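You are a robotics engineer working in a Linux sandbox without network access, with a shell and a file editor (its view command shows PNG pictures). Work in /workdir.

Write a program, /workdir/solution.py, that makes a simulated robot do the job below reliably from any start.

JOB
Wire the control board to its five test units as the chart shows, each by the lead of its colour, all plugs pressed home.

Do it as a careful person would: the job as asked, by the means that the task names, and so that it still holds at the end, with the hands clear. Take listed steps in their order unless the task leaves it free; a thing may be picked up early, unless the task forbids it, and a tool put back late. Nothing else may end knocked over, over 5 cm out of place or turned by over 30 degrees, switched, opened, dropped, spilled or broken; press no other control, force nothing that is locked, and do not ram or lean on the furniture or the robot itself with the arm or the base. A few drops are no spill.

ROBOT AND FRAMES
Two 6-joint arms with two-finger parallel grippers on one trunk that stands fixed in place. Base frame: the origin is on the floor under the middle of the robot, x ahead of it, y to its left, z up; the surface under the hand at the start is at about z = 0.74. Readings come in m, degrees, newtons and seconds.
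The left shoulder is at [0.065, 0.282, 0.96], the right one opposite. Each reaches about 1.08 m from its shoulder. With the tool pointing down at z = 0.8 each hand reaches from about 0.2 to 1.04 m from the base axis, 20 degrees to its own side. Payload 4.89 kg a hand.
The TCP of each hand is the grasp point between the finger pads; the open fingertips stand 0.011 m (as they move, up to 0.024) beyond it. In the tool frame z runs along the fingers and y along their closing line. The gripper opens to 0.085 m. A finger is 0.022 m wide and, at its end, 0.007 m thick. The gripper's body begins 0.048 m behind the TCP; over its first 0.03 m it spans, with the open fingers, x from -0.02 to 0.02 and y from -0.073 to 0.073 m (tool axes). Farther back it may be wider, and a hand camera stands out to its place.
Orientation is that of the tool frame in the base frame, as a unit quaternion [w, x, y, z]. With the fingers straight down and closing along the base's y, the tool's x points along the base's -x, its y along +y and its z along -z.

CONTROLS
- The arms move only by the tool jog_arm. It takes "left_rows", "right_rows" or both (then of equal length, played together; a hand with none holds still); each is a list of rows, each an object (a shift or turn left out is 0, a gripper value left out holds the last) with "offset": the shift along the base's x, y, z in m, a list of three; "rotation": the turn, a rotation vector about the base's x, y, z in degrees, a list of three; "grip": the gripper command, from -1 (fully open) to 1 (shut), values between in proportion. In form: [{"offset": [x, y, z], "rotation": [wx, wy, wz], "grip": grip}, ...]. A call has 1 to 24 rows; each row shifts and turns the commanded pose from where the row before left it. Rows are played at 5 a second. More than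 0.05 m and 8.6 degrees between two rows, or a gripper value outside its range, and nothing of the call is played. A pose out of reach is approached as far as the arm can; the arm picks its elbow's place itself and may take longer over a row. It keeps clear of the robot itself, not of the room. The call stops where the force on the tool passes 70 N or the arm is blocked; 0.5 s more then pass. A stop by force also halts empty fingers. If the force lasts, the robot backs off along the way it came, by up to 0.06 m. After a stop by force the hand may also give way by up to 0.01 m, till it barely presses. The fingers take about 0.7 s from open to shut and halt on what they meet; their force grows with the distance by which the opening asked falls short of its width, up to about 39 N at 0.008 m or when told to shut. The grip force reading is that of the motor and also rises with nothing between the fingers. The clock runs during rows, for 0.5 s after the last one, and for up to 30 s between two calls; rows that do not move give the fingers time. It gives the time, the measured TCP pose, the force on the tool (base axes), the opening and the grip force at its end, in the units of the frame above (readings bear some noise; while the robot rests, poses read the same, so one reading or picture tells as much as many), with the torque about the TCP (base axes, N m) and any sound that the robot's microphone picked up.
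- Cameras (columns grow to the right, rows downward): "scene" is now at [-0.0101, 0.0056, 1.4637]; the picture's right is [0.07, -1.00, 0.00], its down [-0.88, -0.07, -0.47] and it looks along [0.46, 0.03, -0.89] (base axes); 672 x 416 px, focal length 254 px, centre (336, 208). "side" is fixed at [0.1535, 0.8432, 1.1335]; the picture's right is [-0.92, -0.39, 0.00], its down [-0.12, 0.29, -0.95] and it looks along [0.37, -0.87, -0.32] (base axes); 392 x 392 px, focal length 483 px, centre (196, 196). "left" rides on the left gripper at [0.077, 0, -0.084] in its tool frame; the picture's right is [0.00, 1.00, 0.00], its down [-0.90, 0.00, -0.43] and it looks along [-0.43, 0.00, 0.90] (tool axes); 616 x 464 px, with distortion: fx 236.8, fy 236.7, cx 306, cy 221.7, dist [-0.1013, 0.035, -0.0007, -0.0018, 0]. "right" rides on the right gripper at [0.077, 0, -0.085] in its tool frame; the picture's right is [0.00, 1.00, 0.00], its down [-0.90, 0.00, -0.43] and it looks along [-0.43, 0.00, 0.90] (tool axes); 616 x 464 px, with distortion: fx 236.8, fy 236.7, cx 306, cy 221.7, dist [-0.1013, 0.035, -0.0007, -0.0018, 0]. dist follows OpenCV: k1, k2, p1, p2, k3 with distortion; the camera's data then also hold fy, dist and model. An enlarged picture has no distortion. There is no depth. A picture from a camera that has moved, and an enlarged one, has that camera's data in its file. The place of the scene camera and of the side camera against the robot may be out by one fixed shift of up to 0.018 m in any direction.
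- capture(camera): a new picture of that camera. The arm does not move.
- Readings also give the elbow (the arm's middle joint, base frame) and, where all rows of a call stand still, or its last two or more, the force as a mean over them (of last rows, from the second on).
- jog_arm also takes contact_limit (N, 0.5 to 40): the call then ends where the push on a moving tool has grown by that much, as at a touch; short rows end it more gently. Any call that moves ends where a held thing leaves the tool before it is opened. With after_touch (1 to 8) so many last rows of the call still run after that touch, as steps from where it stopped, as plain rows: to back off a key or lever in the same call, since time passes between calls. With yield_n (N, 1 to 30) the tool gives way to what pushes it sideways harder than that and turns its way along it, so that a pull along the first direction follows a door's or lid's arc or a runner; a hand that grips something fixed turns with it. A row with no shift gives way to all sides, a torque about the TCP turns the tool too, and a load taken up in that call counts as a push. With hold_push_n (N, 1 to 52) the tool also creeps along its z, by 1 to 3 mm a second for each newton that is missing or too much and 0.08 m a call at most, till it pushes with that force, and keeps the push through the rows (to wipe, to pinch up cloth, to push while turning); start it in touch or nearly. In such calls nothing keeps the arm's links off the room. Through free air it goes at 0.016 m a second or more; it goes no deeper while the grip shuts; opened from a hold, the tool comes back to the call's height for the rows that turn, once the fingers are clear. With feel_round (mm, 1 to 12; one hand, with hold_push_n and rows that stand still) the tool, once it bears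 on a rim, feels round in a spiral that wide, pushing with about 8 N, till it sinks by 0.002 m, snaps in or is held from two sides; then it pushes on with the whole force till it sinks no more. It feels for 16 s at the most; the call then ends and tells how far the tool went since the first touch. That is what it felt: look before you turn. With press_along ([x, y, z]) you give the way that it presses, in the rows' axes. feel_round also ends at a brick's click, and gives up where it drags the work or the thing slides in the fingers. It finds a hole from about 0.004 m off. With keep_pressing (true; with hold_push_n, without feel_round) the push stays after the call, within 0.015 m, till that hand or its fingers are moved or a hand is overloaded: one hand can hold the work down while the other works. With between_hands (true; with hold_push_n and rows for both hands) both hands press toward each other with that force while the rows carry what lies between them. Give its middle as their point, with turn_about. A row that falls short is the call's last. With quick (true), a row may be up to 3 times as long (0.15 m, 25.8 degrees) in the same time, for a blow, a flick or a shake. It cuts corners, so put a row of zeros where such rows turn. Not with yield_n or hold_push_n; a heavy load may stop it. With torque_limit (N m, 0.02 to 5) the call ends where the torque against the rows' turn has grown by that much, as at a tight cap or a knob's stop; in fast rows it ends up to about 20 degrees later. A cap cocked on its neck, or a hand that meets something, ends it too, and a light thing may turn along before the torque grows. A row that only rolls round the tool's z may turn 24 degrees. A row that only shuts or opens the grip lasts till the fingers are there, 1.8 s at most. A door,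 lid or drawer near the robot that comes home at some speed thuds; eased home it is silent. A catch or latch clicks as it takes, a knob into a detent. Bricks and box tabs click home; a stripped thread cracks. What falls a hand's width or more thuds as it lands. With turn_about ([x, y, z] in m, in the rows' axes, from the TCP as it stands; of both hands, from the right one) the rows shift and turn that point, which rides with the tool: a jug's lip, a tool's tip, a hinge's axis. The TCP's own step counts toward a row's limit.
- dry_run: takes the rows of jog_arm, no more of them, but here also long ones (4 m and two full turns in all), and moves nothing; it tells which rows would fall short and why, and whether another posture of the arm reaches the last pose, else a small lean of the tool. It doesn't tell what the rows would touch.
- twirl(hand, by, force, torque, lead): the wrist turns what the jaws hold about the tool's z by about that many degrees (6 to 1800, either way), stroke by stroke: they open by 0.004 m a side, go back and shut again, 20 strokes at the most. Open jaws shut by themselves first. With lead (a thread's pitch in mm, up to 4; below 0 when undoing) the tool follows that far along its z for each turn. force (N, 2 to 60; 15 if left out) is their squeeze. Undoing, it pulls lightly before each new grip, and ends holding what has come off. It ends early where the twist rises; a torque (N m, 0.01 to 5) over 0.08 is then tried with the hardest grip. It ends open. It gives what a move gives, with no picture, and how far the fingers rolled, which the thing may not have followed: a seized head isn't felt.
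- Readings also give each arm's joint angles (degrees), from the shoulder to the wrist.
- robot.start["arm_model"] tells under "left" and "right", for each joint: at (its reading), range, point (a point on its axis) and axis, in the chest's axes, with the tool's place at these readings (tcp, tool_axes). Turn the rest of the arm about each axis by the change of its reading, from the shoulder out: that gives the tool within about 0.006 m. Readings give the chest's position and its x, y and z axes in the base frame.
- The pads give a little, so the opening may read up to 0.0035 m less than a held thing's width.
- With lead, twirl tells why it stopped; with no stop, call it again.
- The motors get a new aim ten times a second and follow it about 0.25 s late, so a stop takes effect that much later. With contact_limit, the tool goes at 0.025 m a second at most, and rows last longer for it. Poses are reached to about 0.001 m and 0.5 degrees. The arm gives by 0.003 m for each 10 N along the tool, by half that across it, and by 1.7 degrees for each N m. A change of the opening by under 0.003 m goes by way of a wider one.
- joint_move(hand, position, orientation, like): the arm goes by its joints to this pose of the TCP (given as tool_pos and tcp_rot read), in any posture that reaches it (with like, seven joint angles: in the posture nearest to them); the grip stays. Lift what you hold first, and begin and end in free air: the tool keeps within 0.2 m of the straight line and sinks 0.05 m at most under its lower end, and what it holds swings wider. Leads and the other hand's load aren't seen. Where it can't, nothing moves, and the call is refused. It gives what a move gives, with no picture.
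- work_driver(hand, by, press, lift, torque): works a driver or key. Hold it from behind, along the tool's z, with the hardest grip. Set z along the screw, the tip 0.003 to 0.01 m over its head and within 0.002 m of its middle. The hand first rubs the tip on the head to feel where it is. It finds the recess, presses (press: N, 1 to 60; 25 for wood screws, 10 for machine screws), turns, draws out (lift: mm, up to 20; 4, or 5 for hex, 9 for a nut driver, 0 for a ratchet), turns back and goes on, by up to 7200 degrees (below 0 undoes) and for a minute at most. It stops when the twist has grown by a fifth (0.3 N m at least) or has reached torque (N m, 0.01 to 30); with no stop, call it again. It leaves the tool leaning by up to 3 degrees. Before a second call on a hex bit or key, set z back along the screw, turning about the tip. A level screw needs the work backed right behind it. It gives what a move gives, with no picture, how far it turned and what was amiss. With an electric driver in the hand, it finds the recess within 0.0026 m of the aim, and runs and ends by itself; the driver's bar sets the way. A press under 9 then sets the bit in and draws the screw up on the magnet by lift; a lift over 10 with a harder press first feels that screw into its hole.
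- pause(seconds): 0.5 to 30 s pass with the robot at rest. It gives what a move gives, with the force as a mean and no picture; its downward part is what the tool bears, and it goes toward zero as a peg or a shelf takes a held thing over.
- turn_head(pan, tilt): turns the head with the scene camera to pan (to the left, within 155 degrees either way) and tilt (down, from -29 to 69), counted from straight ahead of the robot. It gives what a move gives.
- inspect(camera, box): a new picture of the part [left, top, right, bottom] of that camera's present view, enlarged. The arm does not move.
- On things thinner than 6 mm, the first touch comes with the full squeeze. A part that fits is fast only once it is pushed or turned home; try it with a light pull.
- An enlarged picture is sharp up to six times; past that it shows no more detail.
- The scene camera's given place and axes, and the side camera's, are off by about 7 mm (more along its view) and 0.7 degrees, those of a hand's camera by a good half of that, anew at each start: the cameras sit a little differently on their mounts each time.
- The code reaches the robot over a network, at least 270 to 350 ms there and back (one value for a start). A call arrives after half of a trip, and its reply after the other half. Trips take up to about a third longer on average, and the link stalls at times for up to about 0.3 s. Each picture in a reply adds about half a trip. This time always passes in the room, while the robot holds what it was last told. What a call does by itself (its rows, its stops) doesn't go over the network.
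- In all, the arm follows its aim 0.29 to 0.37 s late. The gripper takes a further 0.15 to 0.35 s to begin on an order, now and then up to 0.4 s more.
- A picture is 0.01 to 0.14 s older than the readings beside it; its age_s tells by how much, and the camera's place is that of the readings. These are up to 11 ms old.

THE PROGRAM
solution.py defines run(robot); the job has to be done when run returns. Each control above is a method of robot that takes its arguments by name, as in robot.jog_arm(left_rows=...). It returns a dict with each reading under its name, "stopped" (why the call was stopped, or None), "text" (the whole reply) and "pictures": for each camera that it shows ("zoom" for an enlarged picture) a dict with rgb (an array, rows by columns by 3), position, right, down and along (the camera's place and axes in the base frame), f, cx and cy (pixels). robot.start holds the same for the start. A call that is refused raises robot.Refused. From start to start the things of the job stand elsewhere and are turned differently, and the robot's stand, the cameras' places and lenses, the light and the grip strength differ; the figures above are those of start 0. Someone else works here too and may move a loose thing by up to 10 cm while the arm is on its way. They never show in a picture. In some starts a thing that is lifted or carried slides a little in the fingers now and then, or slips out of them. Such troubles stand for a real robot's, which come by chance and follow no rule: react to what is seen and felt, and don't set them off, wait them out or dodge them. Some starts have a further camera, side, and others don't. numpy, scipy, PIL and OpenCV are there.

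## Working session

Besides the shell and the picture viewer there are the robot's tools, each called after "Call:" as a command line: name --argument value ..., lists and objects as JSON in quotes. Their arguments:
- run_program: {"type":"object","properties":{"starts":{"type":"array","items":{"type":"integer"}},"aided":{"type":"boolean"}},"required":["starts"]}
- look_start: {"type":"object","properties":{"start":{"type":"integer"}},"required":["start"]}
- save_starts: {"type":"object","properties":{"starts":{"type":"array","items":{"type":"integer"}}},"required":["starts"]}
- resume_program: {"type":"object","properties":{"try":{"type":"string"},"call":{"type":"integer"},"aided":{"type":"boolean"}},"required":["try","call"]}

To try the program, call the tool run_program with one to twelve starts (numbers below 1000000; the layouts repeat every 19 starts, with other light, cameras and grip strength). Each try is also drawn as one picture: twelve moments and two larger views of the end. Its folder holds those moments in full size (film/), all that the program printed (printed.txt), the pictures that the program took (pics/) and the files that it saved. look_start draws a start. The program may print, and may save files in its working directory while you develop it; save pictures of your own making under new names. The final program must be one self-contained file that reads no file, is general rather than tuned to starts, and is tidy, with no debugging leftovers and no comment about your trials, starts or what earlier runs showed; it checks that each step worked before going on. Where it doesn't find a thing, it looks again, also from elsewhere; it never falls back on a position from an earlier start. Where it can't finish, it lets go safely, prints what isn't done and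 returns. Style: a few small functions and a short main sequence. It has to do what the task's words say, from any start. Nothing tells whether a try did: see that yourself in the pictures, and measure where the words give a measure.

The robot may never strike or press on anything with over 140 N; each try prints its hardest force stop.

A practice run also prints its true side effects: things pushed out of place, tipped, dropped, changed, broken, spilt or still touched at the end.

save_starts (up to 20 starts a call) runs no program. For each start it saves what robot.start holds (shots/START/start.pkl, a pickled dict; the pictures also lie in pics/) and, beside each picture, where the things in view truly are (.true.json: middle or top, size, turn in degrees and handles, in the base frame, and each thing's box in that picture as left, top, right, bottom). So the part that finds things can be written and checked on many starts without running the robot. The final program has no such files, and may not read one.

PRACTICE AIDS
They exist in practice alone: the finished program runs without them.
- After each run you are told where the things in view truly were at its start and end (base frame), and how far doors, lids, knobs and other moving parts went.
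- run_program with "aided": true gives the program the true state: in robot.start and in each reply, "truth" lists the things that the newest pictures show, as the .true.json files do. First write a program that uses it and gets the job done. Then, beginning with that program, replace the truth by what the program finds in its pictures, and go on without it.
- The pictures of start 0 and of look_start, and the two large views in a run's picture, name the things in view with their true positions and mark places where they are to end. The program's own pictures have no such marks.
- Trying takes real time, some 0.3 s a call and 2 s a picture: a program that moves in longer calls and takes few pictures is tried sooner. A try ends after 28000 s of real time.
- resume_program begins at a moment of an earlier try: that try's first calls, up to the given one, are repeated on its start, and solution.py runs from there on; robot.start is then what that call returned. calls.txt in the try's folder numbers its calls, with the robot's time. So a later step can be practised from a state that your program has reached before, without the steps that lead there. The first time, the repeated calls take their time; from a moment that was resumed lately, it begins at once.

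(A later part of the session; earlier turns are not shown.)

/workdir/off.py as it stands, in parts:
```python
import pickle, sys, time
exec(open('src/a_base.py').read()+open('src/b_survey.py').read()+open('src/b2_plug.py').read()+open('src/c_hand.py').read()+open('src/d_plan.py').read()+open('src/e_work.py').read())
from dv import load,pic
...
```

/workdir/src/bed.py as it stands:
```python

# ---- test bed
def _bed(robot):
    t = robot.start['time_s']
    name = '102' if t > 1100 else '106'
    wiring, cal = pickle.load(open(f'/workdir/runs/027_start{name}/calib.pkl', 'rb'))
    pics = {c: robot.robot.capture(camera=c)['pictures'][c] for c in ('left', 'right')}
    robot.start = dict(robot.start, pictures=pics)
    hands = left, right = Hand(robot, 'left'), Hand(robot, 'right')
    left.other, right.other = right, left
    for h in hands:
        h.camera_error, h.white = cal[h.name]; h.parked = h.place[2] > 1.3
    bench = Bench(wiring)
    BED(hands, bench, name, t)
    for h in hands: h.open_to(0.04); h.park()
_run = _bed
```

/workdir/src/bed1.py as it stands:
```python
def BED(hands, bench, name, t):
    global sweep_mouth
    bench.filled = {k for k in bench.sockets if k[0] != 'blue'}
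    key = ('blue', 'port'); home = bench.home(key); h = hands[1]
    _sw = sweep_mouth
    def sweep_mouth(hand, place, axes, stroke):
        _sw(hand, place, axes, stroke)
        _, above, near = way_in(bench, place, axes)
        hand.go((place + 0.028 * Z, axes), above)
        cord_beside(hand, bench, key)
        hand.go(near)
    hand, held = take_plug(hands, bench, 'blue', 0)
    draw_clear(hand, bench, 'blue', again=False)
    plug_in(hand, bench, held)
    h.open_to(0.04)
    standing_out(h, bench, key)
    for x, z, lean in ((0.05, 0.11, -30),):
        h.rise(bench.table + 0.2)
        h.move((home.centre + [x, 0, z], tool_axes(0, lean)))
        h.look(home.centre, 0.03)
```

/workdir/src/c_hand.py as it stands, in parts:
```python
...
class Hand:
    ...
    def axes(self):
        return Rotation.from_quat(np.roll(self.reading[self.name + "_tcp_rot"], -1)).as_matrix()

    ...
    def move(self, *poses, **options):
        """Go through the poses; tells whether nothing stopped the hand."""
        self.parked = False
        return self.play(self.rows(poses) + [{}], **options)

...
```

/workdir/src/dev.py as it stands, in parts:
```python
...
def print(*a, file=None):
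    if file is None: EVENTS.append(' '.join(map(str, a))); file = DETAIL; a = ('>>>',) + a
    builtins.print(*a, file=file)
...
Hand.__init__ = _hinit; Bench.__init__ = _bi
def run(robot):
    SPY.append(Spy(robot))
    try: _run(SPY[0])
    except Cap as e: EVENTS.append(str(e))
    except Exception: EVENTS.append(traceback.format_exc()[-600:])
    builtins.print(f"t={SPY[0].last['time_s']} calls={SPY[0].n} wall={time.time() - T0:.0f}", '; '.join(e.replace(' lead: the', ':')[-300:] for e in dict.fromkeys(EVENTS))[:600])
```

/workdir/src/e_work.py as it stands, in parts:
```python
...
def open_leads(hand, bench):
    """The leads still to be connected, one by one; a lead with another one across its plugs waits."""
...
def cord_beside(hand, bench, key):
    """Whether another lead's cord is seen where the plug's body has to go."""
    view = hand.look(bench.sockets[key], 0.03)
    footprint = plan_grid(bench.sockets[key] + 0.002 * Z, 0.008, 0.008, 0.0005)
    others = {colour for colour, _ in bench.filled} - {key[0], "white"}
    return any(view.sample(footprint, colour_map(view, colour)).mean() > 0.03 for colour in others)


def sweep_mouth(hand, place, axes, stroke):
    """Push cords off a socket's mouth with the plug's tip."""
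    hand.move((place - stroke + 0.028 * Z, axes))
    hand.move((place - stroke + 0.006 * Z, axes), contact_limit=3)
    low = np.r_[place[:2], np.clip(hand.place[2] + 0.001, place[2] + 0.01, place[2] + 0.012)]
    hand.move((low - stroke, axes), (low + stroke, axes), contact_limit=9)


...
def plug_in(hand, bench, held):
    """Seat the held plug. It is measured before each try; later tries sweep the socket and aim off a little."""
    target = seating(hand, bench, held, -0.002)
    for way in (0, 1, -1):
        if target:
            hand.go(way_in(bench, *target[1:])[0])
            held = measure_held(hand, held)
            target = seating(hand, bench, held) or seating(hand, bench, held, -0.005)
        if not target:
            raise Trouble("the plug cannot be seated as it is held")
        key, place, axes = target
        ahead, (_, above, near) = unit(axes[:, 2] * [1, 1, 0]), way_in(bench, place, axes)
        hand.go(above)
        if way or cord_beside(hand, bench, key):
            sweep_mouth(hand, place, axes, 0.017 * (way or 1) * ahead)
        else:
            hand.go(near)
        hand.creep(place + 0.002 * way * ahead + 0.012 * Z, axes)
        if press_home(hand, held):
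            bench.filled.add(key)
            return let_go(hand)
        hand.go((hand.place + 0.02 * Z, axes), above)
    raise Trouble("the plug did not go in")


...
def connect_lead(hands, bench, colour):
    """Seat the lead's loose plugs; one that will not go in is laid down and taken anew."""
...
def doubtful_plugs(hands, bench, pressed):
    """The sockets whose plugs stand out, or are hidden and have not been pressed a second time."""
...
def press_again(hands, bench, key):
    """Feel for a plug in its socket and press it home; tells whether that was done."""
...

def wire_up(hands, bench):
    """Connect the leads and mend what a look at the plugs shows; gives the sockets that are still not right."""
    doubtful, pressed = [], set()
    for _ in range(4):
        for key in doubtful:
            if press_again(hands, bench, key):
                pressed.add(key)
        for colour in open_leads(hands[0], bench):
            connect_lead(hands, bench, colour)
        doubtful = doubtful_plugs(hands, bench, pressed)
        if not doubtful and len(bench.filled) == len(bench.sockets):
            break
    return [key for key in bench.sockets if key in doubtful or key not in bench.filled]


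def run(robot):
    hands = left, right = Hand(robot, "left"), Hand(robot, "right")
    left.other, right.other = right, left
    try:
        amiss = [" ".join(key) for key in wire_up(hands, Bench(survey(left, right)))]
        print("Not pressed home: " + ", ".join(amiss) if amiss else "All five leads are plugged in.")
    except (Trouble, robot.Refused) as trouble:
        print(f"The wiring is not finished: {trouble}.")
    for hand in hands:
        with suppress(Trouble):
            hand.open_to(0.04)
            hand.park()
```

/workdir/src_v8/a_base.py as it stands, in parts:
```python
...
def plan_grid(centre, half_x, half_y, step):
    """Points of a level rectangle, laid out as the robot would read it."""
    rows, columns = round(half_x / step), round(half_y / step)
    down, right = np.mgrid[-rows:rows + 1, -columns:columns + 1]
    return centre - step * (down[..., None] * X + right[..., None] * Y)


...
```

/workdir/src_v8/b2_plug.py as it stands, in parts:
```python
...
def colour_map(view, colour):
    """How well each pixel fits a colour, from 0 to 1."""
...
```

View /workdir/v/s.png

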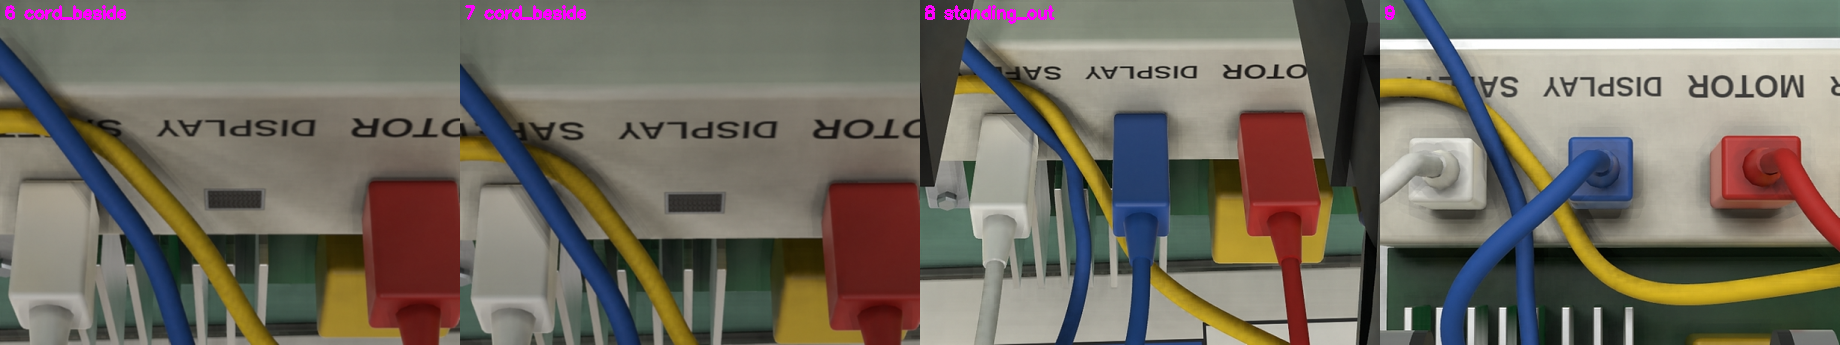

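```bash
cd /workdir; cat > t42.py <<'E'
import glob,re
n=0
for f in sorted(glob.glob('runs/02[0-9]_*/detail.txt')+glob.glob('runs/01[5-9]_*/detail.txt')):
    L=[l for l in open(f).read().split('\n')]
    prev=None
    for i,l in enumerate(L):
        m=re.match(r'  #\d+ t=([\d.]+)',l)
        if not m: continue
        t=float(m[1])
        if "'hold_push_n': 26" in l or "'hold_push_n': 2," in l:
            n+=1
            if t-prev[0]>3.2: print(f,'%.1f'%(t-prev[0]),'\n   ',prev[1][:150],'\n   ',l[:330])
        if re.search(r'passed 70|70 N|too high|overload',l): print('STOP',f,l[:300])
        prev=(t,l)
print(n)
E
python3 t42.py | tail -60; echo; grep -h -A22 "^press_again" runs/02[345]_*/detail.txt | grep -A5 "press_firmly left\|press_firmly right" | grep "t=" | cut -c1-170 | head -30
```

```text
STOP runs/020_start32/detail.txt   #689 t=1313.7 L 12  [0.447, 0.331, 1.3751] [-0.  0. -0.] F [0.0, 0.6, 0.1] gap 0.04  stops so far: 1, the hardest at 70 N
STOP runs/020_start32/detail.txt   #690 t=1318.0 R 16  [0.3193, -0.2409, 0.8543] [0. 5. 0.] F [0.4, -0.3, -0.6] gap 0.0398  stops so far: 1, the hardest at 70 N
STOP runs/020_start32/detail.txt   #692 t=1320.6 R 4  [0.3198, -0.2411, 0.9374] [0. 5. 0.] F [0.5, -0.7, -0.5] gap 0.0398  stops so far: 1, the hardest at 70 N
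STOP runs/020_start32/detail.txt   #693 t=1322.8 R 6  [0.3207, -0.181, 0.8547] [0. 5. 0.] F [0.0, -0.3, 0.7] gap 0.0398  stops so far: 1, the hardest at 70 N
STOP runs/020_start32/detail.txt   #695 t=1325.6 R 4  [0.3195, -0.1791, 0.9386] [0. 5. 0.] F [0.1, -0.6, -0.3] gap 0.0398  stops so far: 1, the hardest at 70 N
STOP runs/020_start32/detail.txt   #696 t=1327.8 R 6  [0.3206, -0.1187, 0.8545] [ 0.  5. -0.] F [-0.2, 0.0, -0.6] gap 0.0398  stops so far: 1, the hardest at 70 N
STOP runs/020_start32/detail.txt   #698 t=1330.5 R 4  [0.3196, -0.1211, 0.9358] [ 0.  5. -0.] F [-0.3, 0.5, -0.4] gap 0.0398  stops so far: 1, the hardest at 70 N
STOP runs/020_start32/detail.txt   #699 t=1332.7 R 6  [0.3185, -0.0449, 0.8509] [ 0.  5. -0.] F [-0.1, 0.3, -0.9] gap 0.0398  stops so far: 1, the hardest at 70 N
STOP runs/020_start32/detail.txt   #701 t=1335.5 R 4  [0.32, -0.0451, 0.9407] [0. 5. 0.] F [-0.4, 0.9, 0.8] gap 0.0398  stops so far: 1, the hardest at 70 N
STOP runs/020_start32/detail.txt   #702 t=1338.1 R 8  [0.3327, -0.0969, 0.8533] [25.  5. -0.] F [-0.2, 0.3, 0.5] gap 0.0398  stops so far: 1, the hardest at 70 N
STOP runs/020_start32/detail.txt   #704 t=1340.7 R 4  [0.3329, -0.0987, 0.9392] [25.  5. -0.] F [-0.1, 0.1, 0.1] gap 0.0398  stops so far: 1, the hardest at 70 N
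STOP runs/020_start32/detail.txt   #705 t=1343.9 R 11  [0.3329, 0.0115, 0.8527] [-25.   5.  -0.] F [-0.1, 0.1, 0.3] gap 0.0398  stops so far: 1, the hardest at 70 N
STOP runs/020_start32/detail.txt   #707 t=1346.5 R 4  [0.332, 0.0135, 0.9398] [-25.   5.   0.] F [-0.6, -0.2, 1.3] gap 0.0398  stops so far: 1, the hardest at 70 N
STOP runs/020_start32/detail.txt   #708 t=1349.2 R 8  [0.3231, -0.0127, 0.8548] [-0.  5.  0.] F [0.6, 0.2, -0.2] gap 0.0398  stops so far: 1, the hardest at 70 N
STOP runs/020_start32/detail.txt   #710 t=1351.8 L 2  [0.4469, 0.3311, 1.3755] [-0.  0. -0.] F [0.1, 0.3, 0.6] gap 0.0219  stops so far: 1, the hardest at 70 N
STOP runs/020_start32/detail.txt   #711 t=1353.7 R 4  [0.3232, -0.0132, 0.9486] [-0.  5.  0.] F [0.3, -0.5, 0.7] gap 0.0398  stops so far: 1, the hardest at 70 N
STOP runs/020_start32/detail.txt   #712 t=1357.5 R 14  [0.4471, -0.331, 1.378] [0. 0. 0.] F [0.3, -0.4, -0.7] gap 0.0398  stops so far: 1, the hardest at 70 N
STOP runs/020_start32/detail.txt   #713 t=1362.5 L 20  [0.3877, -0.0435, 0.8332] [ 0. 35. -0.] F [-0.1, 1.2, 0.8] gap 0.0219  stops so far: 1, the hardest at 70 N
STOP runs/020_start32/detail.txt   #714 t=1365.9 L 3 {'contact_limit': 7} [0.4344, -0.0433, 0.8096] [ 0. 35.  0.] F [0.5, -1.9, 0.5] gap 0.0215  stops so far: 1, the hardest at 70 N
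STOP runs/020_start32/detail.txt   #715 t=1367.4 L 2 {'contact_limit': 7} [0.4354, -0.0442, 0.8098] [ 0. 35. -0.] F [-0.4, -0.1, -0.7] gap 0.0222  stops so far: 1, the hardest at 70 N
STOP runs/020_start32/detail.txt   #716 t=1369.4 L 2  [0.4354, -0.0442, 0.8099] [ 0. 35. -0.] F [-0.2, -0.2, 1.2] gap 0.0134  stops so far: 1, the hardest at 70 N
STOP runs/020_start32/detail.txt   #717 t=1371.5 L 5 {'hold_push_n': 26, 'press_along': [0, 0, -1]} [0.4345, -0.0442, 0.8094] [ 1. 36. -0.] F [-4.8, 5.1, 25.0] gap 0.0134  stops so far: 1, the hardest at 70 N
STOP runs/020_start32/detail.txt   #718 t=1373.6 L 5 {'hold_push_n': 2, 'press_along': [0, 0, -1]} [0.4351, -0.0441, 0.8096] [ 0. 35. -0.] F [-1.5, 0.6, 2.5] gap 0.0134  stops so far: 1, the hardest at 70 N
STOP runs/020_start32/detail.txt   #719 t=1375.6 L 2  [0.4352, -0.0443, 0.809] [ 0. 35. -0.] F [0.4, 1.0, 0.2] gap 0.0228  stops so far: 1, the hardest at 70 N
STOP runs/020_start32/detail.txt   #720 t=1377.8 L 6  [0.3439, -0.0443, 0.9391] [ 0. 35. -0.] F [0.6, -0.8, -1.5] gap 0.0228  stops so far: 1, the hardest at 70 N
STOP runs/020_start32/detail.txt   #721 t=1379.6 L 2  [0.344, -0.0443, 0.9391] [ 0. 35. -0.] F [0.1, 0.9, -0.1] gap 0.0402  stops so far: 1, the hardest at 70 N
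STOP runs/020_start32/detail.txt   #722 t=1382.2 L 8  [0.3209, 0.0186, 0.8517] [-0.  5.  0.] F [-0.9, 0.0, -1.0] gap 0.0402  stops so far: 1, the hardest at 70 N
STOP runs/020_start32/detail.txt   #724 t=1384.8 L 4  [0.3193, 0.0209, 0.9418] [-0.  5.  0.] F [0.6, -0.5, 0.0] gap 0.0402  stops so far: 1, the hardest at 70 N
STOP runs/020_start32/detail.txt   #725 t=1387.5 L 8  [0.3316, -0.0343, 0.8496] [25.  5. -0.] F [-0.2, 1.2, -0.2] gap 0.0402  stops so far: 1, the hardest at 70 N
STOP runs/020_start32/detail.txt   #727 t=1390.4 L 4  [0.3347, -0.0383, 0.9395] [25.  5. -0.] F [0.0, 1.1, -0.9] gap 0.0402  stops so far: 1, the hardest at 70 N
STOP runs/020_start32/detail.txt   #728 t=1393.7 L 11  [0.3318, 0.0776, 0.8554] [-25.   5.   0.] F [-0.3, 0.0, 0.1] gap 0.0402  stops so far: 1, the hardest at 70 N
STOP runs/020_start32/detail.txt   #730 t=1396.4 L 4  [0.3317, 0.0783, 0.939] [-25.   5.   0.] F [0.3, 0.1, 0.0] gap 0.0402  stops so far: 1, the hardest at 70 N
STOP runs/020_start32/detail.txt   #731 t=1399.0 L 8  [0.3204, 0.0502, 0.8553] [ 0.  5. -0.] F [0.5, -0.1, 0.5] gap 0.0402  stops so far: 1, the hardest at 70 N
STOP runs/020_start32/detail.txt   #733 t=1401.7 L 4  [0.3187, 0.0511, 0.9375] [ 0.  5. -0.] F [-0.2, 0.7, 0.1] gap 0.0402  stops so far: 1, the hardest at 70 N
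STOP runs/020_start32/detail.txt   #734 t=1403.7 L 5  [0.3184, 0.084, 0.8519] [ 0.  5. -0.] F [-0.8, 0.7, 0.4] gap 0.0402  stops so far: 1, the hardest at 70 N
STOP runs/020_start32/detail.txt   #736 t=1406.4 L 4  [0.3202, 0.0826, 0.9384] [ 0.  5. -0.] F [0.6, 0.3, 0.9] gap 0.0402  stops so far: 1, the hardest at 70 N
STOP runs/020_start32/detail.txt   #737 t=1408.8 L 7  [0.3208, 0.1712, 0.8544] [-0.  5.  0.] F [-0.3, 0.2, 0.2] gap 0.0402  stops so far: 1, the hardest at 70 N
STOP runs/020_start32/detail.txt   #739 t=1411.6 L 4  [0.3207, 0.1723, 0.9393] [-0.  5.  0.] F [0.2, -0.3, -0.6] gap 0.0402  stops so far: 1, the hardest at 70 N
STOP runs/020_start32/detail.txt   #740 t=1413.8 L 6  [0.3209, 0.2489, 0.8521] [-0.  5. -0.] F [0.1, 0.3, 0.0] gap 0.0402  stops so far: 1, the hardest at 70 N
STOP runs/020_start32/detail.txt   #742 t=1416.3 R 2  [0.4471, -0.3312, 1.3779] [0. 0. 0.] F [0.1, 0.2, -0.2] gap 0.0398  stops so far: 1, the hardest at 70 N
STOP runs/020_start32/detail.txt   #743 t=1418.1 L 4  [0.3203, 0.249, 0.948] [-0.  5. -0.] F [-0.6, -0.1, -0.1] gap 0.0402  stops so far: 1, the hardest at 70 N
STOP runs/020_start32/detail.txt   #744 t=1421.5 L 12  [0.4536, 0.3299, 1.3838] [0. 0. 0.] F [-0.4, -0.7, 0.4] gap 0.0402  stops so far: 1, the hardest at 70 N
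STOP runs/020_start32/detail.txt   #745 t=1425.8 R 16  [0.3173, -0.2396, 0.8503] [ 0.  5. -0.] F [-1.1, 0.1, -0.3] gap 0.0398  stops so far: 1, the hardest at 70 N
STOP runs/020_start32/detail.txt   #747 t=1428.6 R 4  [0.3188, -0.24, 0.9381] [0. 5. 0.] F [0.2, -0.8, -0.7] gap 0.0398  stops so far: 1, the hardest at 70 N
STOP runs/020_start32/detail.txt   #748 t=1430.9 R 6  [0.3232, -0.1793, 0.8541] [0. 5. 0.] F [0.2, -0.4, -0.1] gap 0.0398  stops so far: 1, the hardest at 70 N
STOP runs/020_start32/detail.txt   #750 t=1433.6 R 4  [0.321, -0.1805, 0.9418] [0. 5. 0.] F [1.1, -0.8, 0.5] gap 0.0398  stops so far: 1, the hardest at 70 N
STOP runs/020_start32/detail.txt   #751 t=1435.8 R 6  [0.321, -0.1199, 0.8518] [ 0.  5. -0.] F [0.5, 0.3, 0.8] gap 0.0398  stops so far: 1, the hardest at 70 N
STOP runs/020_start32/detail.txt   #753 t=1438.4 R 4  [0.3184, -0.1196, 0.9408] [0. 5. 0.] F [-0.1, -0.2, 0.3] gap 0.0398  stops so far: 1, the hardest at 70 N
STOP runs/020_start32/detail.txt   #754 t=1440.7 R 6  [0.321, -0.0452, 0.8497] [ 0.  5. -0.] F [-1.5, -0.1, 0.3] gap 0.0398  stops so far: 1, the hardest at 70 N
STOP runs/020_start32/detail.txt   #756 t=1443.3 R 4  [0.3197, -0.0451, 0.9422] [ 0.  5. -0.] F [0.8, -1.1, 0.7] gap 0.0398  stops so far: 1, the hardest at 70 N
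STOP runs/020_start32/detail.txt   #757 t=1445.9 R 8  [0.3335, -0.0969, 0.8524] [25.  5.  0.] F [0.1, -0.1, 0.5] gap 0.0398  stops so far: 1, the hardest at 70 N
STOP runs/020_start32/detail.txt   #759 t=1448.6 R 4  [0.3347, -0.0991, 0.9384] [25.  5.  0.] F [0.9, 0.6, -0.7] gap 0.0398  stops so far: 1, the hardest at 70 N
STOP runs/020_start32/detail.txt   #760 t=1451.8 R 11  [0.3314, 0.0131, 0.8514] [-25.   5.  -0.] F [0.4, 0.3, 0.4] gap 0.0398  stops so far: 1, the hardest at 70 N
STOP runs/020_start32/detail.txt   #762 t=1454.4 R 4  [0.3336, 0.0107, 0.9407] [-25.   5.  -0.] F [0.0, 0.6, 0.0] gap 0.0398  stops so far: 1, the hardest at 70 N
STOP runs/020_start32/detail.txt   #763 t=1457.1 R 8  [0.316, -0.0125, 0.8539] [ 0.  5. -0.] F [-0.1, 0.0, -0.3] gap 0.0398  stops so far: 1, the hardest at 70 N
STOP runs/020_start32/detail.txt   #765 t=1459.4 L 2  [0.4541, 0.3297, 1.3836] [ 0. -0.  0.] F [-0.1, -0.3, -1.3] gap 0.0402  stops so far: 1, the hardest at 70 N
STOP runs/020_start32/detail.txt   #766 t=1460.8 R 2  [0.3161, -0.0125, 0.854] [ 0.  5. -0.] F [-0.7, 0.3, -0.3] gap 0.0398  stops so far: 1, the hardest at 70 N
STOP runs/020_start32/detail.txt   #767 t=1462.6 R 4  [0.3193, -0.0124, 0.9472] [ 0.  5. -0.] F [-0.2, -1.1, -0.6] gap 0.0398  stops so far: 1, the hardest at 70 N
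STOP runs/020_start32/detail.txt   #768 t=1466.5 R 14  [0.4499, -0.3287, 1.3792] [-0.  0.  0.] F [-1.3, -0.1, 0.9] gap 0.0398  stops so far: 1, the hardest at 70 N
1506

  #648 t=1391.7 L 5 {'hold_push_n': 26, 'press_along': [0, 0, -1]} [0.4358, -0.0438, 0.8081] [ 0. 36. -0.] F [-2.4, 1.5, 24.1] gap 0.0129 
  #649 t=1393.7 L 5 {'hold_push_n': 2, 'press_along': [0, 0, -1]} [0.4365, -0.0436, 0.8099] [ 0. 35. -0.] F [0.7, -0.3, 3.2] gap 0.0129 
  #650 t=1395.5 L 2  [0.4363, -0.0437, 0.8089] [ 0. 35. -0.] F [-0.2, 0.0, 1.2] gap 0.0217 
  #698 t=1490.1 L 5 {'hold_push_n': 26, 'press_along': [0, 0, -1]} [0.4358, -0.044, 0.8079] [ 0. 36. -0.] F [-2.2, 3.8, 25.1] gap 0.0129 
  #699 t=1492.2 L 5 {'hold_push_n': 2, 'press_along': [0, 0, -1]} [0.4363, -0.0439, 0.8099] [ 0. 35. -0.] F [0.9, 1.2, 2.7] gap 0.0129 
  #700 t=1494.0 L 2  [0.4363, -0.0439, 0.8091] [ 0. 35. -0.] F [-0.2, 0.8, 0.3] gap 0.0215 
  #747 t=1586.1 L 5 {'hold_push_n': 26, 'press_along': [0, 0, -1]} [0.4356, -0.0445, 0.8082] [-0. 37.  0.] F [-1.4, 5.7, 25.4] gap 0.0131 
  #748 t=1588.1 L 5 {'hold_push_n': 2, 'press_along': [0, 0, -1]} [0.4362, -0.0442, 0.8101] [-0. 36.  0.] F [0.2, 0.9, 3.7] gap 0.0131 
  #749 t=1589.7 L 2  [0.4363, -0.0441, 0.809] [-0. 35.  1.] F [1.1, 0.3, 0.1] gap 0.0215 
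  #441 t=967.0 L 5 {'hold_push_n': 26, 'press_along': [0, 0, -1]} [0.4353, -0.1201, 0.81] [ 0. 36. -0.] F [-6.0, 6.2, 25.5] gap 0.0128 
  #442 t=969.1 L 5 {'hold_push_n': 2, 'press_along': [0, 0, -1]} [0.4358, -0.1201, 0.8102] [ 0. 35. -1.] F [-0.9, 0.4, 2.9] gap 0.0128 
  #443 t=971.1 L 2  [0.4353, -0.1201, 0.8093] [-0. 35.  0.] F [-0.1, 0.3, -0.1] gap 0.0222 
  #460 t=973.9 L 5 {'hold_push_n': 26, 'press_along': [0, 0, -1]} [0.4851, -0.1799, 0.8104] [ 0. 36.  0.] F [-3.0, 4.7, 26.1] gap 0.0127 
  #461 t=975.8 L 5 {'hold_push_n': 2, 'press_along': [0, 0, -1]} [0.4859, -0.1802, 0.8107] [-0. 35.  0.] F [0.9, 0.4, 2.8] gap 0.0127 
  #462 t=977.5 L 2  [0.486, -0.18, 0.8096] [-0. 35.  0.] F [-0.5, 0.4, -0.1] gap 0.0216 
  #482 t=1047.8 L 5 {'hold_push_n': 26, 'press_along': [0, 0, -1]} [0.4853, -0.0704, 0.8056] [-0. 36.  0.] F [-2.4, 6.1, 22.5] gap 0.0132 
  #483 t=1049.9 L 5 {'hold_push_n': 2, 'press_along': [0, 0, -1]} [0.4857, -0.0704, 0.8059] [-0. 35.  0.] F [3.2, 0.1, 0.5] gap 0.0132 
  #484 t=1051.7 L 2  [0.4847, -0.0705, 0.8061] [-0. 35.  0.] F [-0.5, 0.2, 0.4] gap 0.0221 
  #530 t=1142.9 L 5 {'hold_push_n': 26, 'press_along': [0, 0, -1]} [0.486, -0.0704, 0.8059] [ 1. 36. -0.] F [-1.3, 3.4, 21.7] gap 0.0131 
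  #531 t=1144.9 L 5 {'hold_push_n': 2, 'press_along': [0, 0, -1]} [0.4864, -0.0704, 0.8062] [ 0. 35.  0.] F [1.1, 0.4, 3.2] gap 0.0131 
  #532 t=1146.8 L 2  [0.4862, -0.0702, 0.8057] [ 0. 35.  0.] F [-0.3, 0.0, 1.9] gap 0.0228 
  #476 t=1031.4 L 5 {'hold_push_n': 26, 'press_along': [0, 0, -1]} [0.4848, -0.1202, 0.8092] [ 0. 36. -0.] F [-5.0, 5.7, 26.9] gap 0.0131 
  #477 t=1033.4 L 5 {'hold_push_n': 2, 'press_along': [0, 0, -1]} [0.4854, -0.1202, 0.8093] [ 0. 35. -0.] F [0.4, 0.6, 3.2] gap 0.013 
  #478 t=1035.3 L 2  [0.4856, -0.1201, 0.8085] [ 0. 35. -0.] F [-0.9, 0.4, 0.6] gap 0.0223 
```

```bash
cd /workdir; python3 t42.py | grep -v "^STOP" | cut -c1-330 | head -40; for f in $(grep -l "stops so far" runs/0*/detail.txt); do echo "== $f"; grep -m1 -B3 "stops so far" $f | cut -c1-330; done
```

```text
1506
== runs/008_start2/detail.txt
  #138 pic 46 close white
  #140 t=253.8 jog_arm 16 {} [0.3929, 0.1755, 0.8089] [-84.9 -45.    0.2] F [0.5, -0.2, 0.3] gap 0.0319  left joints allow a turn about the tool's z of: [130.0, -210.0]
  #141 pic 47 pre white
  #142 t=255.6 jog_arm 2 {} [0.3946, 0.1754, 0.7929] [-84.8 -45.    0.5] F [-2.0, -0.9, 1.3] gap 0.0319 stopped in row 2 (left hand): the force on the tool passed its limit at 70 N (the readings are from after the stop); the commanded pose is now the measured one left joints allow a turn about the tool's z of: [130.0, -210.0] st
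== runs/008_start3/detail.txt
  #143 pic 48 pre white
  #144 t=235.1 jog_arm 2 {} [0.4558, 0.0084, 0.7882] [-33.4 -45.3   1.9] F [-11.3, 7.1, 34.7] gap 0.0326  left joints allow a turn about the tool's z of: [170.0, -170.0]
  #145 t=236.5 jog_arm 2 {} [0.456, 0.0094, 0.7876] [-33.4 -45.1   1.5] F [-20.7, 13.4, 61.0] gap 0.0335  left joints allow a turn about the tool's z of: [170.0, -170.0]
  #146 t=237.6 jog_arm 2 {} [0.4551, 0.0088, 0.7877] [-32.5 -45.4   2.7] F [-4.9, -1.0, 7.2] gap 0.0369 stopped in row 2 (left hand): the force on the tool passed its limit at 91 N (the readings are from after the stop); the commanded pose is now the measured one left joints allow a turn about the tool's z of: [170.0, -170.0] st
== runs/010_start0/detail.txt
  #2585 t=5105.0 jog_arm 2 {'contact_limit': 7} [0.4513, 0.044, 0.8373] [90.5 40.8 -0.8] F [1.2, 0.1, 3.0] gap 0.013 stopped in row 1 (left hand): the force on the tool changed by as much as was asked; the commanded pose now lies on the row's line, as far along as the tool got stopped in row 1 (left hand): the force on the tool 
  #2586 t=5111.5 jog_arm 5 {'hold_push_n': 16, 'feel_round': 6, 'press_along': [0, 0, -1]} [0.4523, 0.045, 0.8277] [90.5 41.6 -0.7] F [0.3, -0.6, 1.3] gap 0.013 stopped in row 5 (left hand): it sank and bears again, or is held from two sides; the commanded pose is now the measured one the left tool went since the first touch: [0
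= press_in False  cpu 0.0
  #2587 t=5112.8 jog_arm 3 {} [0.4526, 0.0443, 0.8366] [89.9 41.4 -0.1] F [-0.5, 1.7, 9.6] gap 0.013 stopped in row 2 (left hand): the force on the tool passed its limit at 70 N (the readings are from after the stop); the commanded pose is now the measured one heard: thud stops so far: 1, the hardest at 70 N stopped in row 2 (le
== runs/010_start2/detail.txt
  #2111 t=4201.7 jog_arm 2 {'contact_limit': 7} [0.4501, 0.3278, 0.8129] [-90.2  61.1   0. ] F [-0.7, -0.4, -0.5] gap 0.0128 
  #2112 t=4203.1 jog_arm 2 {'contact_limit': 7} [0.4508, 0.3287, 0.8111] [-90.   61.1   0.3] F [-0.2, -0.5, -0.3] gap 0.0128 
  #2113 t=4204.5 jog_arm 2 {'contact_limit': 7} [0.4499, 0.3288, 0.8119] [-89.3  61.   -0.9] F [0.3, 0.2, 0.4] gap 0.0128 
  #2114 t=4208.8 jog_arm 5 {'hold_push_n': 16, 'feel_round': 6, 'press_along': [0, 0, -1]} [0.4505, 0.3306, 0.7987] [-88.5  62.4  -1.2] F [-1.8, -5.9, 15.5] gap 0.0131 stopped in row 5 (left hand): the force on the tool passed its limit at 70 N (the readings are from after the stop); the commanded pose is now the measured one th
== runs/010_start3/detail.txt
= fit_again brown[ 0.3712 -0.1463  0.7466][-83.  -2.  -6.] q1.26 ERR [ 0.2 -0.3  0.6] dtilt -2 cpu 1.1
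  #389 t=758.2 jog_arm 3 {'contact_limit': 7} [0.3712, -0.1283, 0.776] [106.4 -60.5  11.4] F [-0.2, -1.4, 0.2] gap 0.0267  hardest press of base, trunk or arm so far: 73 N
  #390 t=759.9 jog_arm 2 {'contact_limit': 7} [0.37, -0.129, 0.7667] [106.6 -61.2  11.5] F [0.6, -0.1, -0.1] gap 0.0267  the left forearm leant on something, up to 54 N hardest press of base, trunk or arm so far: 73 N
  #391 t=762.1 jog_arm 2 {'contact_limit': 7} [0.3702, -0.1286, 0.7765] [106.6 -60.7  11.5] F [0.0, 0.3, 0.0] gap 0.0267 stopped in row 2 (left hand): the arm was blocked (forearm on something outside); the commanded pose is now the measured one the left forearm leant on something, up to 79 N hardest press of base, trunk or arm 
== runs/012_start11/detail.txt
= press_home True  cpu 0.0
let_go  
  #381 t=745.5 jog_arm 2 {} [0.4998, 0.2778, 0.8001] [-91.1  64.5   0.8] F [-0.2, 0.2, 0.7] gap 0.0221 
  #382 t=747.0 jog_arm 6 {} [0.4971, 0.2818, 0.8099] [-92.8  69.1   1.3] F [0.9, -3.5, 0.6] gap 0.0221 stopped in row 3 (left hand): the force on the tool passed its limit at 75 N (the readings are from after the stop); the commanded pose is now the measured one stops so far: 1, the hardest at 75 N stopped in row 3 (left hand): 
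== runs/013_start13/detail.txt
= sweep_mouth None  cpu 0.0
  #619 t=1223.7 R 2 {'contact_limit': 7} [0.4506, -0.2708, 0.8049] [90. 71. -0.] F [0.5, -0.2, 0.7] gap 0.0123 
press_home right 
  #620 t=1230.5 R 5 {'hold_push_n': 16, 'feel_round': 6, 'press_along': [0, 0, -1]} [0.4509, -0.2689, 0.795] [90. 70.  1.] F [-0.1, 3.3, 0.6] gap 0.0123 stopped in row 5 (right hand): the force on the tool passed its limit at 70 N (the readings are from after the stop); the commanded pose is now the measured one the right tool w
== runs/019_start4/detail.txt
  #426 t=854.7 L 3 {'contact_limit': 7} [0.4841, -0.0296, 0.8086] [ 0. 35.  0.] F [-5.3, 0.7, 1.6] gap 0.0249 
  #427 t=856.1 L 2 {'contact_limit': 7} [0.4851, -0.0297, 0.8071] [-0. 35. -0.] F [-7.2, 1.2, 6.3] gap 0.0257 
  #428 t=858.1 L 2 {'contact_limit': 7} [0.4856, -0.03, 0.8059] [ 0. 35. -0.] F [-7.4, 1.0, 7.2] gap 0.0251 
  #429 t=860.5 L 2  [0.4824, -0.0288, 0.8188] [ 1. 36. -0.] F [-5.6, -1.1, 10.6] gap 0.0069 stopped in row 2 (left hand): the force on the tool passed its limit at 108 N (the readings are from after the stop); the commanded pose is now the measured one heard: pop stops so far: 1, the hardest at 108 N stopped in row 2 (left hand)
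== runs/020_start32/detail.txt
  #163 t=289.1 L 2 {'contact_limit': 7} [0.3308, -0.0893, 0.7656] [-132.  -41.    1.] F [-0.2, 0.2, 1.0] gap 0.027 
  #164 t=290.6 L 2 {'contact_limit': 7} [0.3319, -0.0912, 0.7656] [-132.  -41.    0.] F [-0.1, 0.5, -0.6] gap 0.027 
  #165 t=292.0 L 2 {'contact_limit': 7} [0.3316, -0.0902, 0.7655] [-133.  -41.   -0.] F [0.2, 0.4, 0.0] gap 0.027 
  #166 t=293.4 L 2  [0.334, -0.0939, 0.7731] [-132.  -41.    0.] F [-0.5, 0.5, -0.3] gap 0.006 stopped in row 1 (left hand): the force on the tool passed its limit at 70 N (the readings are from after the stop); the commanded pose is now the measured one stops so far: 1, the hardest at 70 N stopped in row 1 (left hand): the forc
```

```bash
cd /workdir; cat t35.py | head -30; for r in runs/02[345]_*; do grep -B0 -h "^standing_out\|^= standing_out" $r/detail.txt | paste - - | awk -v r=$r '{h=$(NF-2); if (h=="None" || h>0.0006) print r, $3,$4, h}'; done
```

```text
exec(open('off.py').read())
import glob,collections
rows=collections.defaultdict(list)
for run in sorted(sum([glob.glob(f'runs/{p}*') for p in sys.argv[1:]],[])):
    try: R=results(run[5:]); L=load(run)
    except Exception: continue
    hs=[]
    for name,i,a in R:
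        if name=='fit_seated_plug':
            home,p=mk(a[0]),mk(a[1]); T=[t for t in L[i-1]['truth'] or [] if t['name']==home.colour+' plug' and np.linalg.norm(t['centre']-home.centre)<0.02]
            if p.quality>0.1: hs.append(round(1e3*(p.tip[2]-home.tip[2]),1))
            z=T[0]['centre'][2] if T else None; tilt=T[0]['tilt'] if T else None
        if name=='standing_out':
            rows[z].append((min(hs,default=9),hs,run[5:],i,tilt)); hs=[]
for z,r in rows.items():
    m=np.array([x[0] for x in r]); print(z,len(r),np.percentile(m,[0,10,50,90,97]))
    for x in r:
        if (x[0]>0.6 or (z or 1)>0.7895): print('    ',x[1:])
runs/023_start57 -0.0011 cpu left
runs/023_start57 -0.0014 cpu left
runs/023_start57 -0.0014 cpu cpu
runs/023_start57 -0.0000 cpu right
runs/023_start57 -0.0010 cpu right
runs/023_start58 -0.0011 cpu left
runs/023_start58 -0.0007 cpu left
runs/023_start58 -0.0012 cpu cpu
runs/023_start58 -0.0003 cpu right
runs/023_start58 0.0000 cpu right
runs/023_start61 -0.0011 cpu left
runs/023_start61 -0.0001 cpu left
runs/023_start61 0.0002 cpu cpu
runs/023_start61 -0.0003 cpu right
runs/023_start61 -0.0002 cpu right
runs/023_start62 -0.0001 cpu left
runs/023_start62 -0.0002 cpu left
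runs/023_start62 -0.0001 cpu cpu
runs/023_start62 -0.0010 cpu right
runs/023_start62 -0.0008 cpu right
runs/023_start65 -0.0012 cpu left
runs/023_start65 -0.0005 cpu left
runs/023_start65 -0.0011 cpu cpu
runs/023_start65 -0.0004 cpu right
runs/023_start65 -0.0010 cpu right
runs/023_start67 -0.0003 cpu left
runs/023_start67 0.0000 cpu left
runs/023_start67 0.0000 cpu cpu
runs/023_start67 -0.0004 cpu right
runs/023_start67 0.0000 cpu cpu
runs/023_start67 -0.0002 cpu left
runs/023_start67 0.0003 cpu left
runs/023_start67 -0.0004 cpu cpu
runs/023_start67 -0.0002 cpu right
runs/023_start68 -0.0013 cpu left
runs/023_start68 -0.0009 cpu left
runs/023_start68 -0.0015 cpu cpu
runs/023_start68 -0.0010 cpu right
runs/023_start68 -0.0002 cpu right
runs/023_start69 -0.0002 cpu left
runs/023_start69 -0.0004 cpu left
runs/023_start69 -0.0002 cpu cpu
runs/023_start69 -0.0011 cpu right
runs/023_start69 -0.0008 cpu right
runs/023_start69 standing_out 0.0009 0.0009
runs/023_start69 -0.0007 cpu cpu
runs/023_start69 -0.0005 cpu left
runs/023_start69 -0.0001 cpu left
runs/023_start69 -0.0004 cpu cpu
runs/023_start69 -0.0010 cpu right
runs/023_start69 -0.0009 cpu right
runs/023_start69 standing_out 0.0012 0.0012
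runs/023_start69 -0.0012 cpu cpu
runs/023_start69 -0.0006 cpu left
runs/023_start69 -0.0003 cpu left
runs/023_start69 -0.0003 cpu cpu
runs/023_start69 -0.0010 cpu right
runs/023_start69 -0.0004 cpu right
runs/023_start69 standing_out 0.0009 0.0009
runs/023_start69 -0.0008 cpu cpu
runs/023_start69 -0.0004 cpu left
runs/023_start69 -0.0005 cpu left
runs/023_start69 -0.0003 cpu cpu
runs/023_start69 -0.0010 cpu right
runs/023_start69 -0.0006 cpu right
runs/023_start69 standing_out 0.0014 0.0014
runs/023_start70 -0.0005 cpu left
runs/023_start70 -0.0005 cpu left
runs/023_start70 -0.0003 cpu cpu
runs/023_start70 -0.0005 cpu right
runs/023_start70 -0.0002 cpu right
runs/023_start71 -0.0007 cpu left
runs/023_start71 0.0006 cpu left
runs/023_start71 -0.0008 cpu cpu
runs/023_start71 -0.0014 cpu right
runs/023_start71 0.0023 cpu right
runs/023_start71 -0.0007 cpu cpu
runs/023_start71 -0.0009 cpu left
runs/023_start71 -0.0006 cpu left
runs/023_start71 -0.0013 cpu cpu
runs/023_start71 -0.0013 cpu right
runs/023_start71 0.0003 cpu right
runs/023_start72 -0.0009 cpu left
runs/023_start72 -0.0009 cpu left
runs/023_start72 -0.0011 cpu cpu
runs/023_start72 -0.0011 cpu right
runs/023_start72 -0.0010 cpu right
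runs/023_start74 -0.0010 cpu left
runs/023_start74 -0.0012 cpu left
runs/023_start74 -0.0013 cpu cpu
runs/023_start74 -0.0007 cpu right
runs/023_start74 -0.0003 cpu right
runs/024_start61 -0.0016 cpu left
runs/024_start61 -0.0005 cpu left
runs/024_start61 -0.0019 cpu cpu
runs/024_start61 -0.0007 cpu right
runs/024_start61 0.0005 cpu right
runs/024_start67 0.0003 cpu left
runs/024_start67 0.0005 cpu left
runs/024_start67 0.0000 cpu cpu
runs/024_start67 0.0001 cpu right
runs/024_start67 0.0003 cpu right
runs/024_start69 -0.0007 cpu left
runs/024_start69 -0.0005 cpu left
runs/024_start69 -0.0010 cpu cpu
runs/024_start69 -0.0011 cpu right
runs/024_start69 0.0006 cpu right
runs/024_start74 -0.0009 cpu left
runs/024_start74 -0.0003 cpu left
runs/024_start74 -0.0012 cpu cpu
runs/024_start74 -0.0005 cpu right
runs/024_start74 -0.0008 cpu right
runs/025_start75 -0.0008 cpu left
runs/025_start75 0.0001 cpu left
runs/025_start75 -0.0009 cpu cpu
runs/025_start75 -0.0011 cpu right
runs/025_start75 -0.0002 cpu right
runs/025_start78 -0.0009 cpu left
runs/025_start78 -0.0009 cpu left
runs/025_start78 -0.0010 cpu cpu
runs/025_start78 -0.0015 cpu right
runs/025_start78 -0.0015 cpu right
runs/025_start79 -0.0014 cpu left
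runs/025_start79 -0.0012 cpu left
runs/025_start79 -0.0020 cpu cpu
runs/025_start79 -0.0009 cpu right
runs/025_start79 standing_out 0.0010 0.0010
runs/025_start79 -0.0013 cpu right
runs/025_start79 -0.0008 cpu cpu
runs/025_start79 -0.0014 cpu left
runs/025_start79 -0.0015 cpu left
runs/025_start79 -0.0020 cpu cpu
runs/025_start79 -0.0011 cpu right
runs/025_start79 standing_out 0.0007 0.0007
runs/025_start79 0.0001 cpu right
runs/025_start80 -0.0001 cpu left
runs/025_start80 -0.0005 cpu left
runs/025_start80 -0.0003 cpu cpu
runs/025_start80 -0.0011 cpu right
runs/025_start80 -0.0011 cpu right
runs/025_start82 -0.0004 cpu left
runs/025_start82 -0.0005 cpu left
runs/025_start82 -0.0007 cpu cpu
runs/025_start82 -0.0004 cpu right
runs/025_start82 -0.0006 cpu right
runs/025_start83 -0.0013 cpu left
runs/025_start83 0.0003 cpu left
runs/025_start83 -0.0012 cpu cpu
runs/025_start83 -0.0008 cpu right
runs/025_start83 -0.0000 cpu right
runs/025_start85 -0.0004 cpu left
runs/025_start85 -0.0007 cpu left
runs/025_start85 -0.0010 cpu cpu
runs/025_start85 -0.0006 cpu right
runs/025_start85 -0.0003 cpu right
runs/025_start86 -0.0007 cpu left
runs/025_start86 -0.0007 cpu left
runs/025_start86 -0.0009 cpu cpu
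runs/025_start86 -0.0003 cpu right
runs/025_start86 0.0018 cpu right
runs/025_start86 -0.0009 cpu cpu
runs/025_start86 -0.0006 cpu left
runs/025_start86 -0.0006 cpu left
runs/025_start86 -0.0012 cpu cpu
runs/025_start86 -0.0001 cpu right
runs/025_start86 0.0023 cpu right
runs/025_start86 -0.0006 cpu cpu
runs/025_start86 -0.0004 cpu left
runs/025_start86 -0.0006 cpu left
runs/025_start86 -0.0013 cpu cpu
runs/025_start86 -0.0006 cpu right
runs/025_start86 -0.0004 cpu right
runs/025_start87 0.0000 cpu left
runs/025_start87 -0.0005 cpu left
runs/025_start87 -0.0003 cpu cpu
runs/025_start87 -0.0005 cpu right
runs/025_start87 -0.0006 cpu right
runs/025_start88 -0.0007 cpu left
runs/025_start88 -0.0006 cpu left
runs/025_start88 -0.0002 cpu cpu
runs/025_start88 -0.0012 cpu right
runs/025_start88 -0.0008 cpu right
runs/025_start89 -0.0008 cpu left
runs/025_start89 -0.0003 cpu left
runs/025_start89 -0.0004 cpu cpu
runs/025_start89 -0.0009 cpu right
runs/025_start89 -0.0007 cpu right
runs/025_start92 -0.0004 cpu left
runs/025_start92 -0.0000 cpu left
runs/025_start92 -0.0005 cpu cpu
runs/025_start92 -0.0007 cpu right
runs/025_start92 0.0009 cpu right
runs/025_start92 -0.0004 cpu cpu
runs/025_start92 -0.0005 cpu left
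runs/025_start92 -0.0002 cpu left
runs/025_start92 -0.0006 cpu cpu
runs/025_start92 -0.0004 cpu right
runs/025_start92 0.0001 cpu right
```

```bash
cd /workdir; python3 - <<'E'
p='src/e_work.py'; s=open(p).read()
s=s.replace('''    footprint = plan_grid(bench.sockets[key] + 0.002 * Z, 0.008, 0.008, 0.0005)
''','''    footprint = plan_grid(bench.sockets[key] - 0.001 * X, 0.008, 0.0105, 0.0005)
''')
s=s.replace("colour_map(view, colour)).mean() > 0.03 for colour in others)","colour_map(view, colour)).mean() > 0.015 for colour in others)")
s=s.replace('''    hand.move((low - stroke, axes), (low + stroke, axes), contact_limit=9)
''','''    swing = 0.004 * axes[:, 1]
    hand.move(*[(low + shift, axes) for shift in (-stroke, swing, -swing, stroke)], contact_limit=9)
''')
s=s.replace('''"""Seat the held plug. It is measured before each try; later tries sweep the socket and aim off a little."""''',
'''"""Seat the held plug, measured anew for each try. Cords are swept aside first; later tries aim off a little."""''')
old=s[s.index('def wire_up'):s.index('def run(')]
new='''def wire_up(hands, bench):
    """Connect the leads and mend what a look at the plugs shows; gives the sockets that are still not right."""
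    doubtful, pressed = [], set()
    for _ in range(4):
        pressed |= {key for key in doubtful if key not in pressed and press_again(hands, bench, key)}
        for colour in open_leads(hands[0], bench):
            connect_lead(hands, bench, colour)
            pressed.clear()
        doubtful = doubtful_plugs(hands, bench, pressed)
        if pressed.issuperset(doubtful) and len(bench.filled) == len(bench.sockets):
            break
    return [key for key in bench.sockets if key in doubtful or key not in bench.filled]


'''
s=s.replace(old,new)
s=s.replace('"Not pressed home: "','"Not seen to be home: "')
open(p,'w').write(s)
E
./build.sh "dev.py bed.py bed1.py"; awk 'length>120' src/[a-e]_*.py src/b2*.py
```

```text
1329 ../solution.py
```

Call:
resume_program --try "026_start106" --call 422 --aided true

```text
start 106: the program ran to its end; ended at 1071 s after 56 calls; force stops 0; side effects: none; picture: runs/030_start106/film.png
truly, at the start (base frame, m): brown lead middle [0.365, -0.16, 0.743]; brown plug middle [0.367, -0.05, 0.746], turned -16.0 degrees; brown plug middle [0.414, -0.063, 0.746], turned -15.0 degrees; red lead middle [0.294, -0.22, 0.743]; red plug middle [0.284, -0.111, 0.746], turned -7.0 degrees; red plug middle [0.329, -0.118, 0.746], turned -10.0 degrees; yellow lead middle [0.39, 0.2, 0.743]; yellow plug middle [0.35, 0.301, 0.746], turned 9.0 degrees; yellow plug middle [0.398, 0.308, 0.746], turned 9.0 degrees; white lead middle [0.424, 0.116, 0.744]; white plug middle [0.383, 0.216, 0.746], turned 12.0 degrees; white plug middle [0.43, 0.226, 0.746], turned 12.0 degrees; blue lead middle [0.302, -0.037, 0.743]; blue plug middle [0.296, 0.062, 0.746], turned -19.0 degrees; blue plug middle [0.342, 0.046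, 0.746], turned -19.0 degrees; thumb bolt middle [0.525, 0.43, 0.763], turned -90.0 degrees
truly, at the end (base frame, m): brown lead middle [0.501, 0.12, 0.799]; brown plug middle [0.5, 0.084, 0.788], turned 89.0 degrees; brown plug middle [0.5, 0.17, 0.788], turned -90.0 degrees; red lead middle [0.501, 0.133, 0.825]; red plug middle [0.5, 0.25, 0.788], turned 90.0 degrees; red plug middle [0.5, 0.02, 0.788], turned 90.0 degrees; yellow lead middle [0.509, -0.047, 0.812]; yellow plug middle [0.5, 0.051, 0.788], turned 89.0 degrees; yellow plug middle [0.5, -0.12, 0.788], turned 89.0 degrees; white lead middle [0.482, -0.103, 0.801]; white plug middle [0.5, -0.044, 0.788], turned 90.0 degrees; white plug middle [0.5, -0.18, 0.788], turned 90.0 degrees; blue lead middle [0.466, -0.064, 0.785]; blue plug middle [0.356, -0.181, 0.747], turned -44.0 degrees; blue plug middle [0.5, -0.012, 0.788], turned 90.0 degrees
t=1071.0 calls=54 wall=243
```

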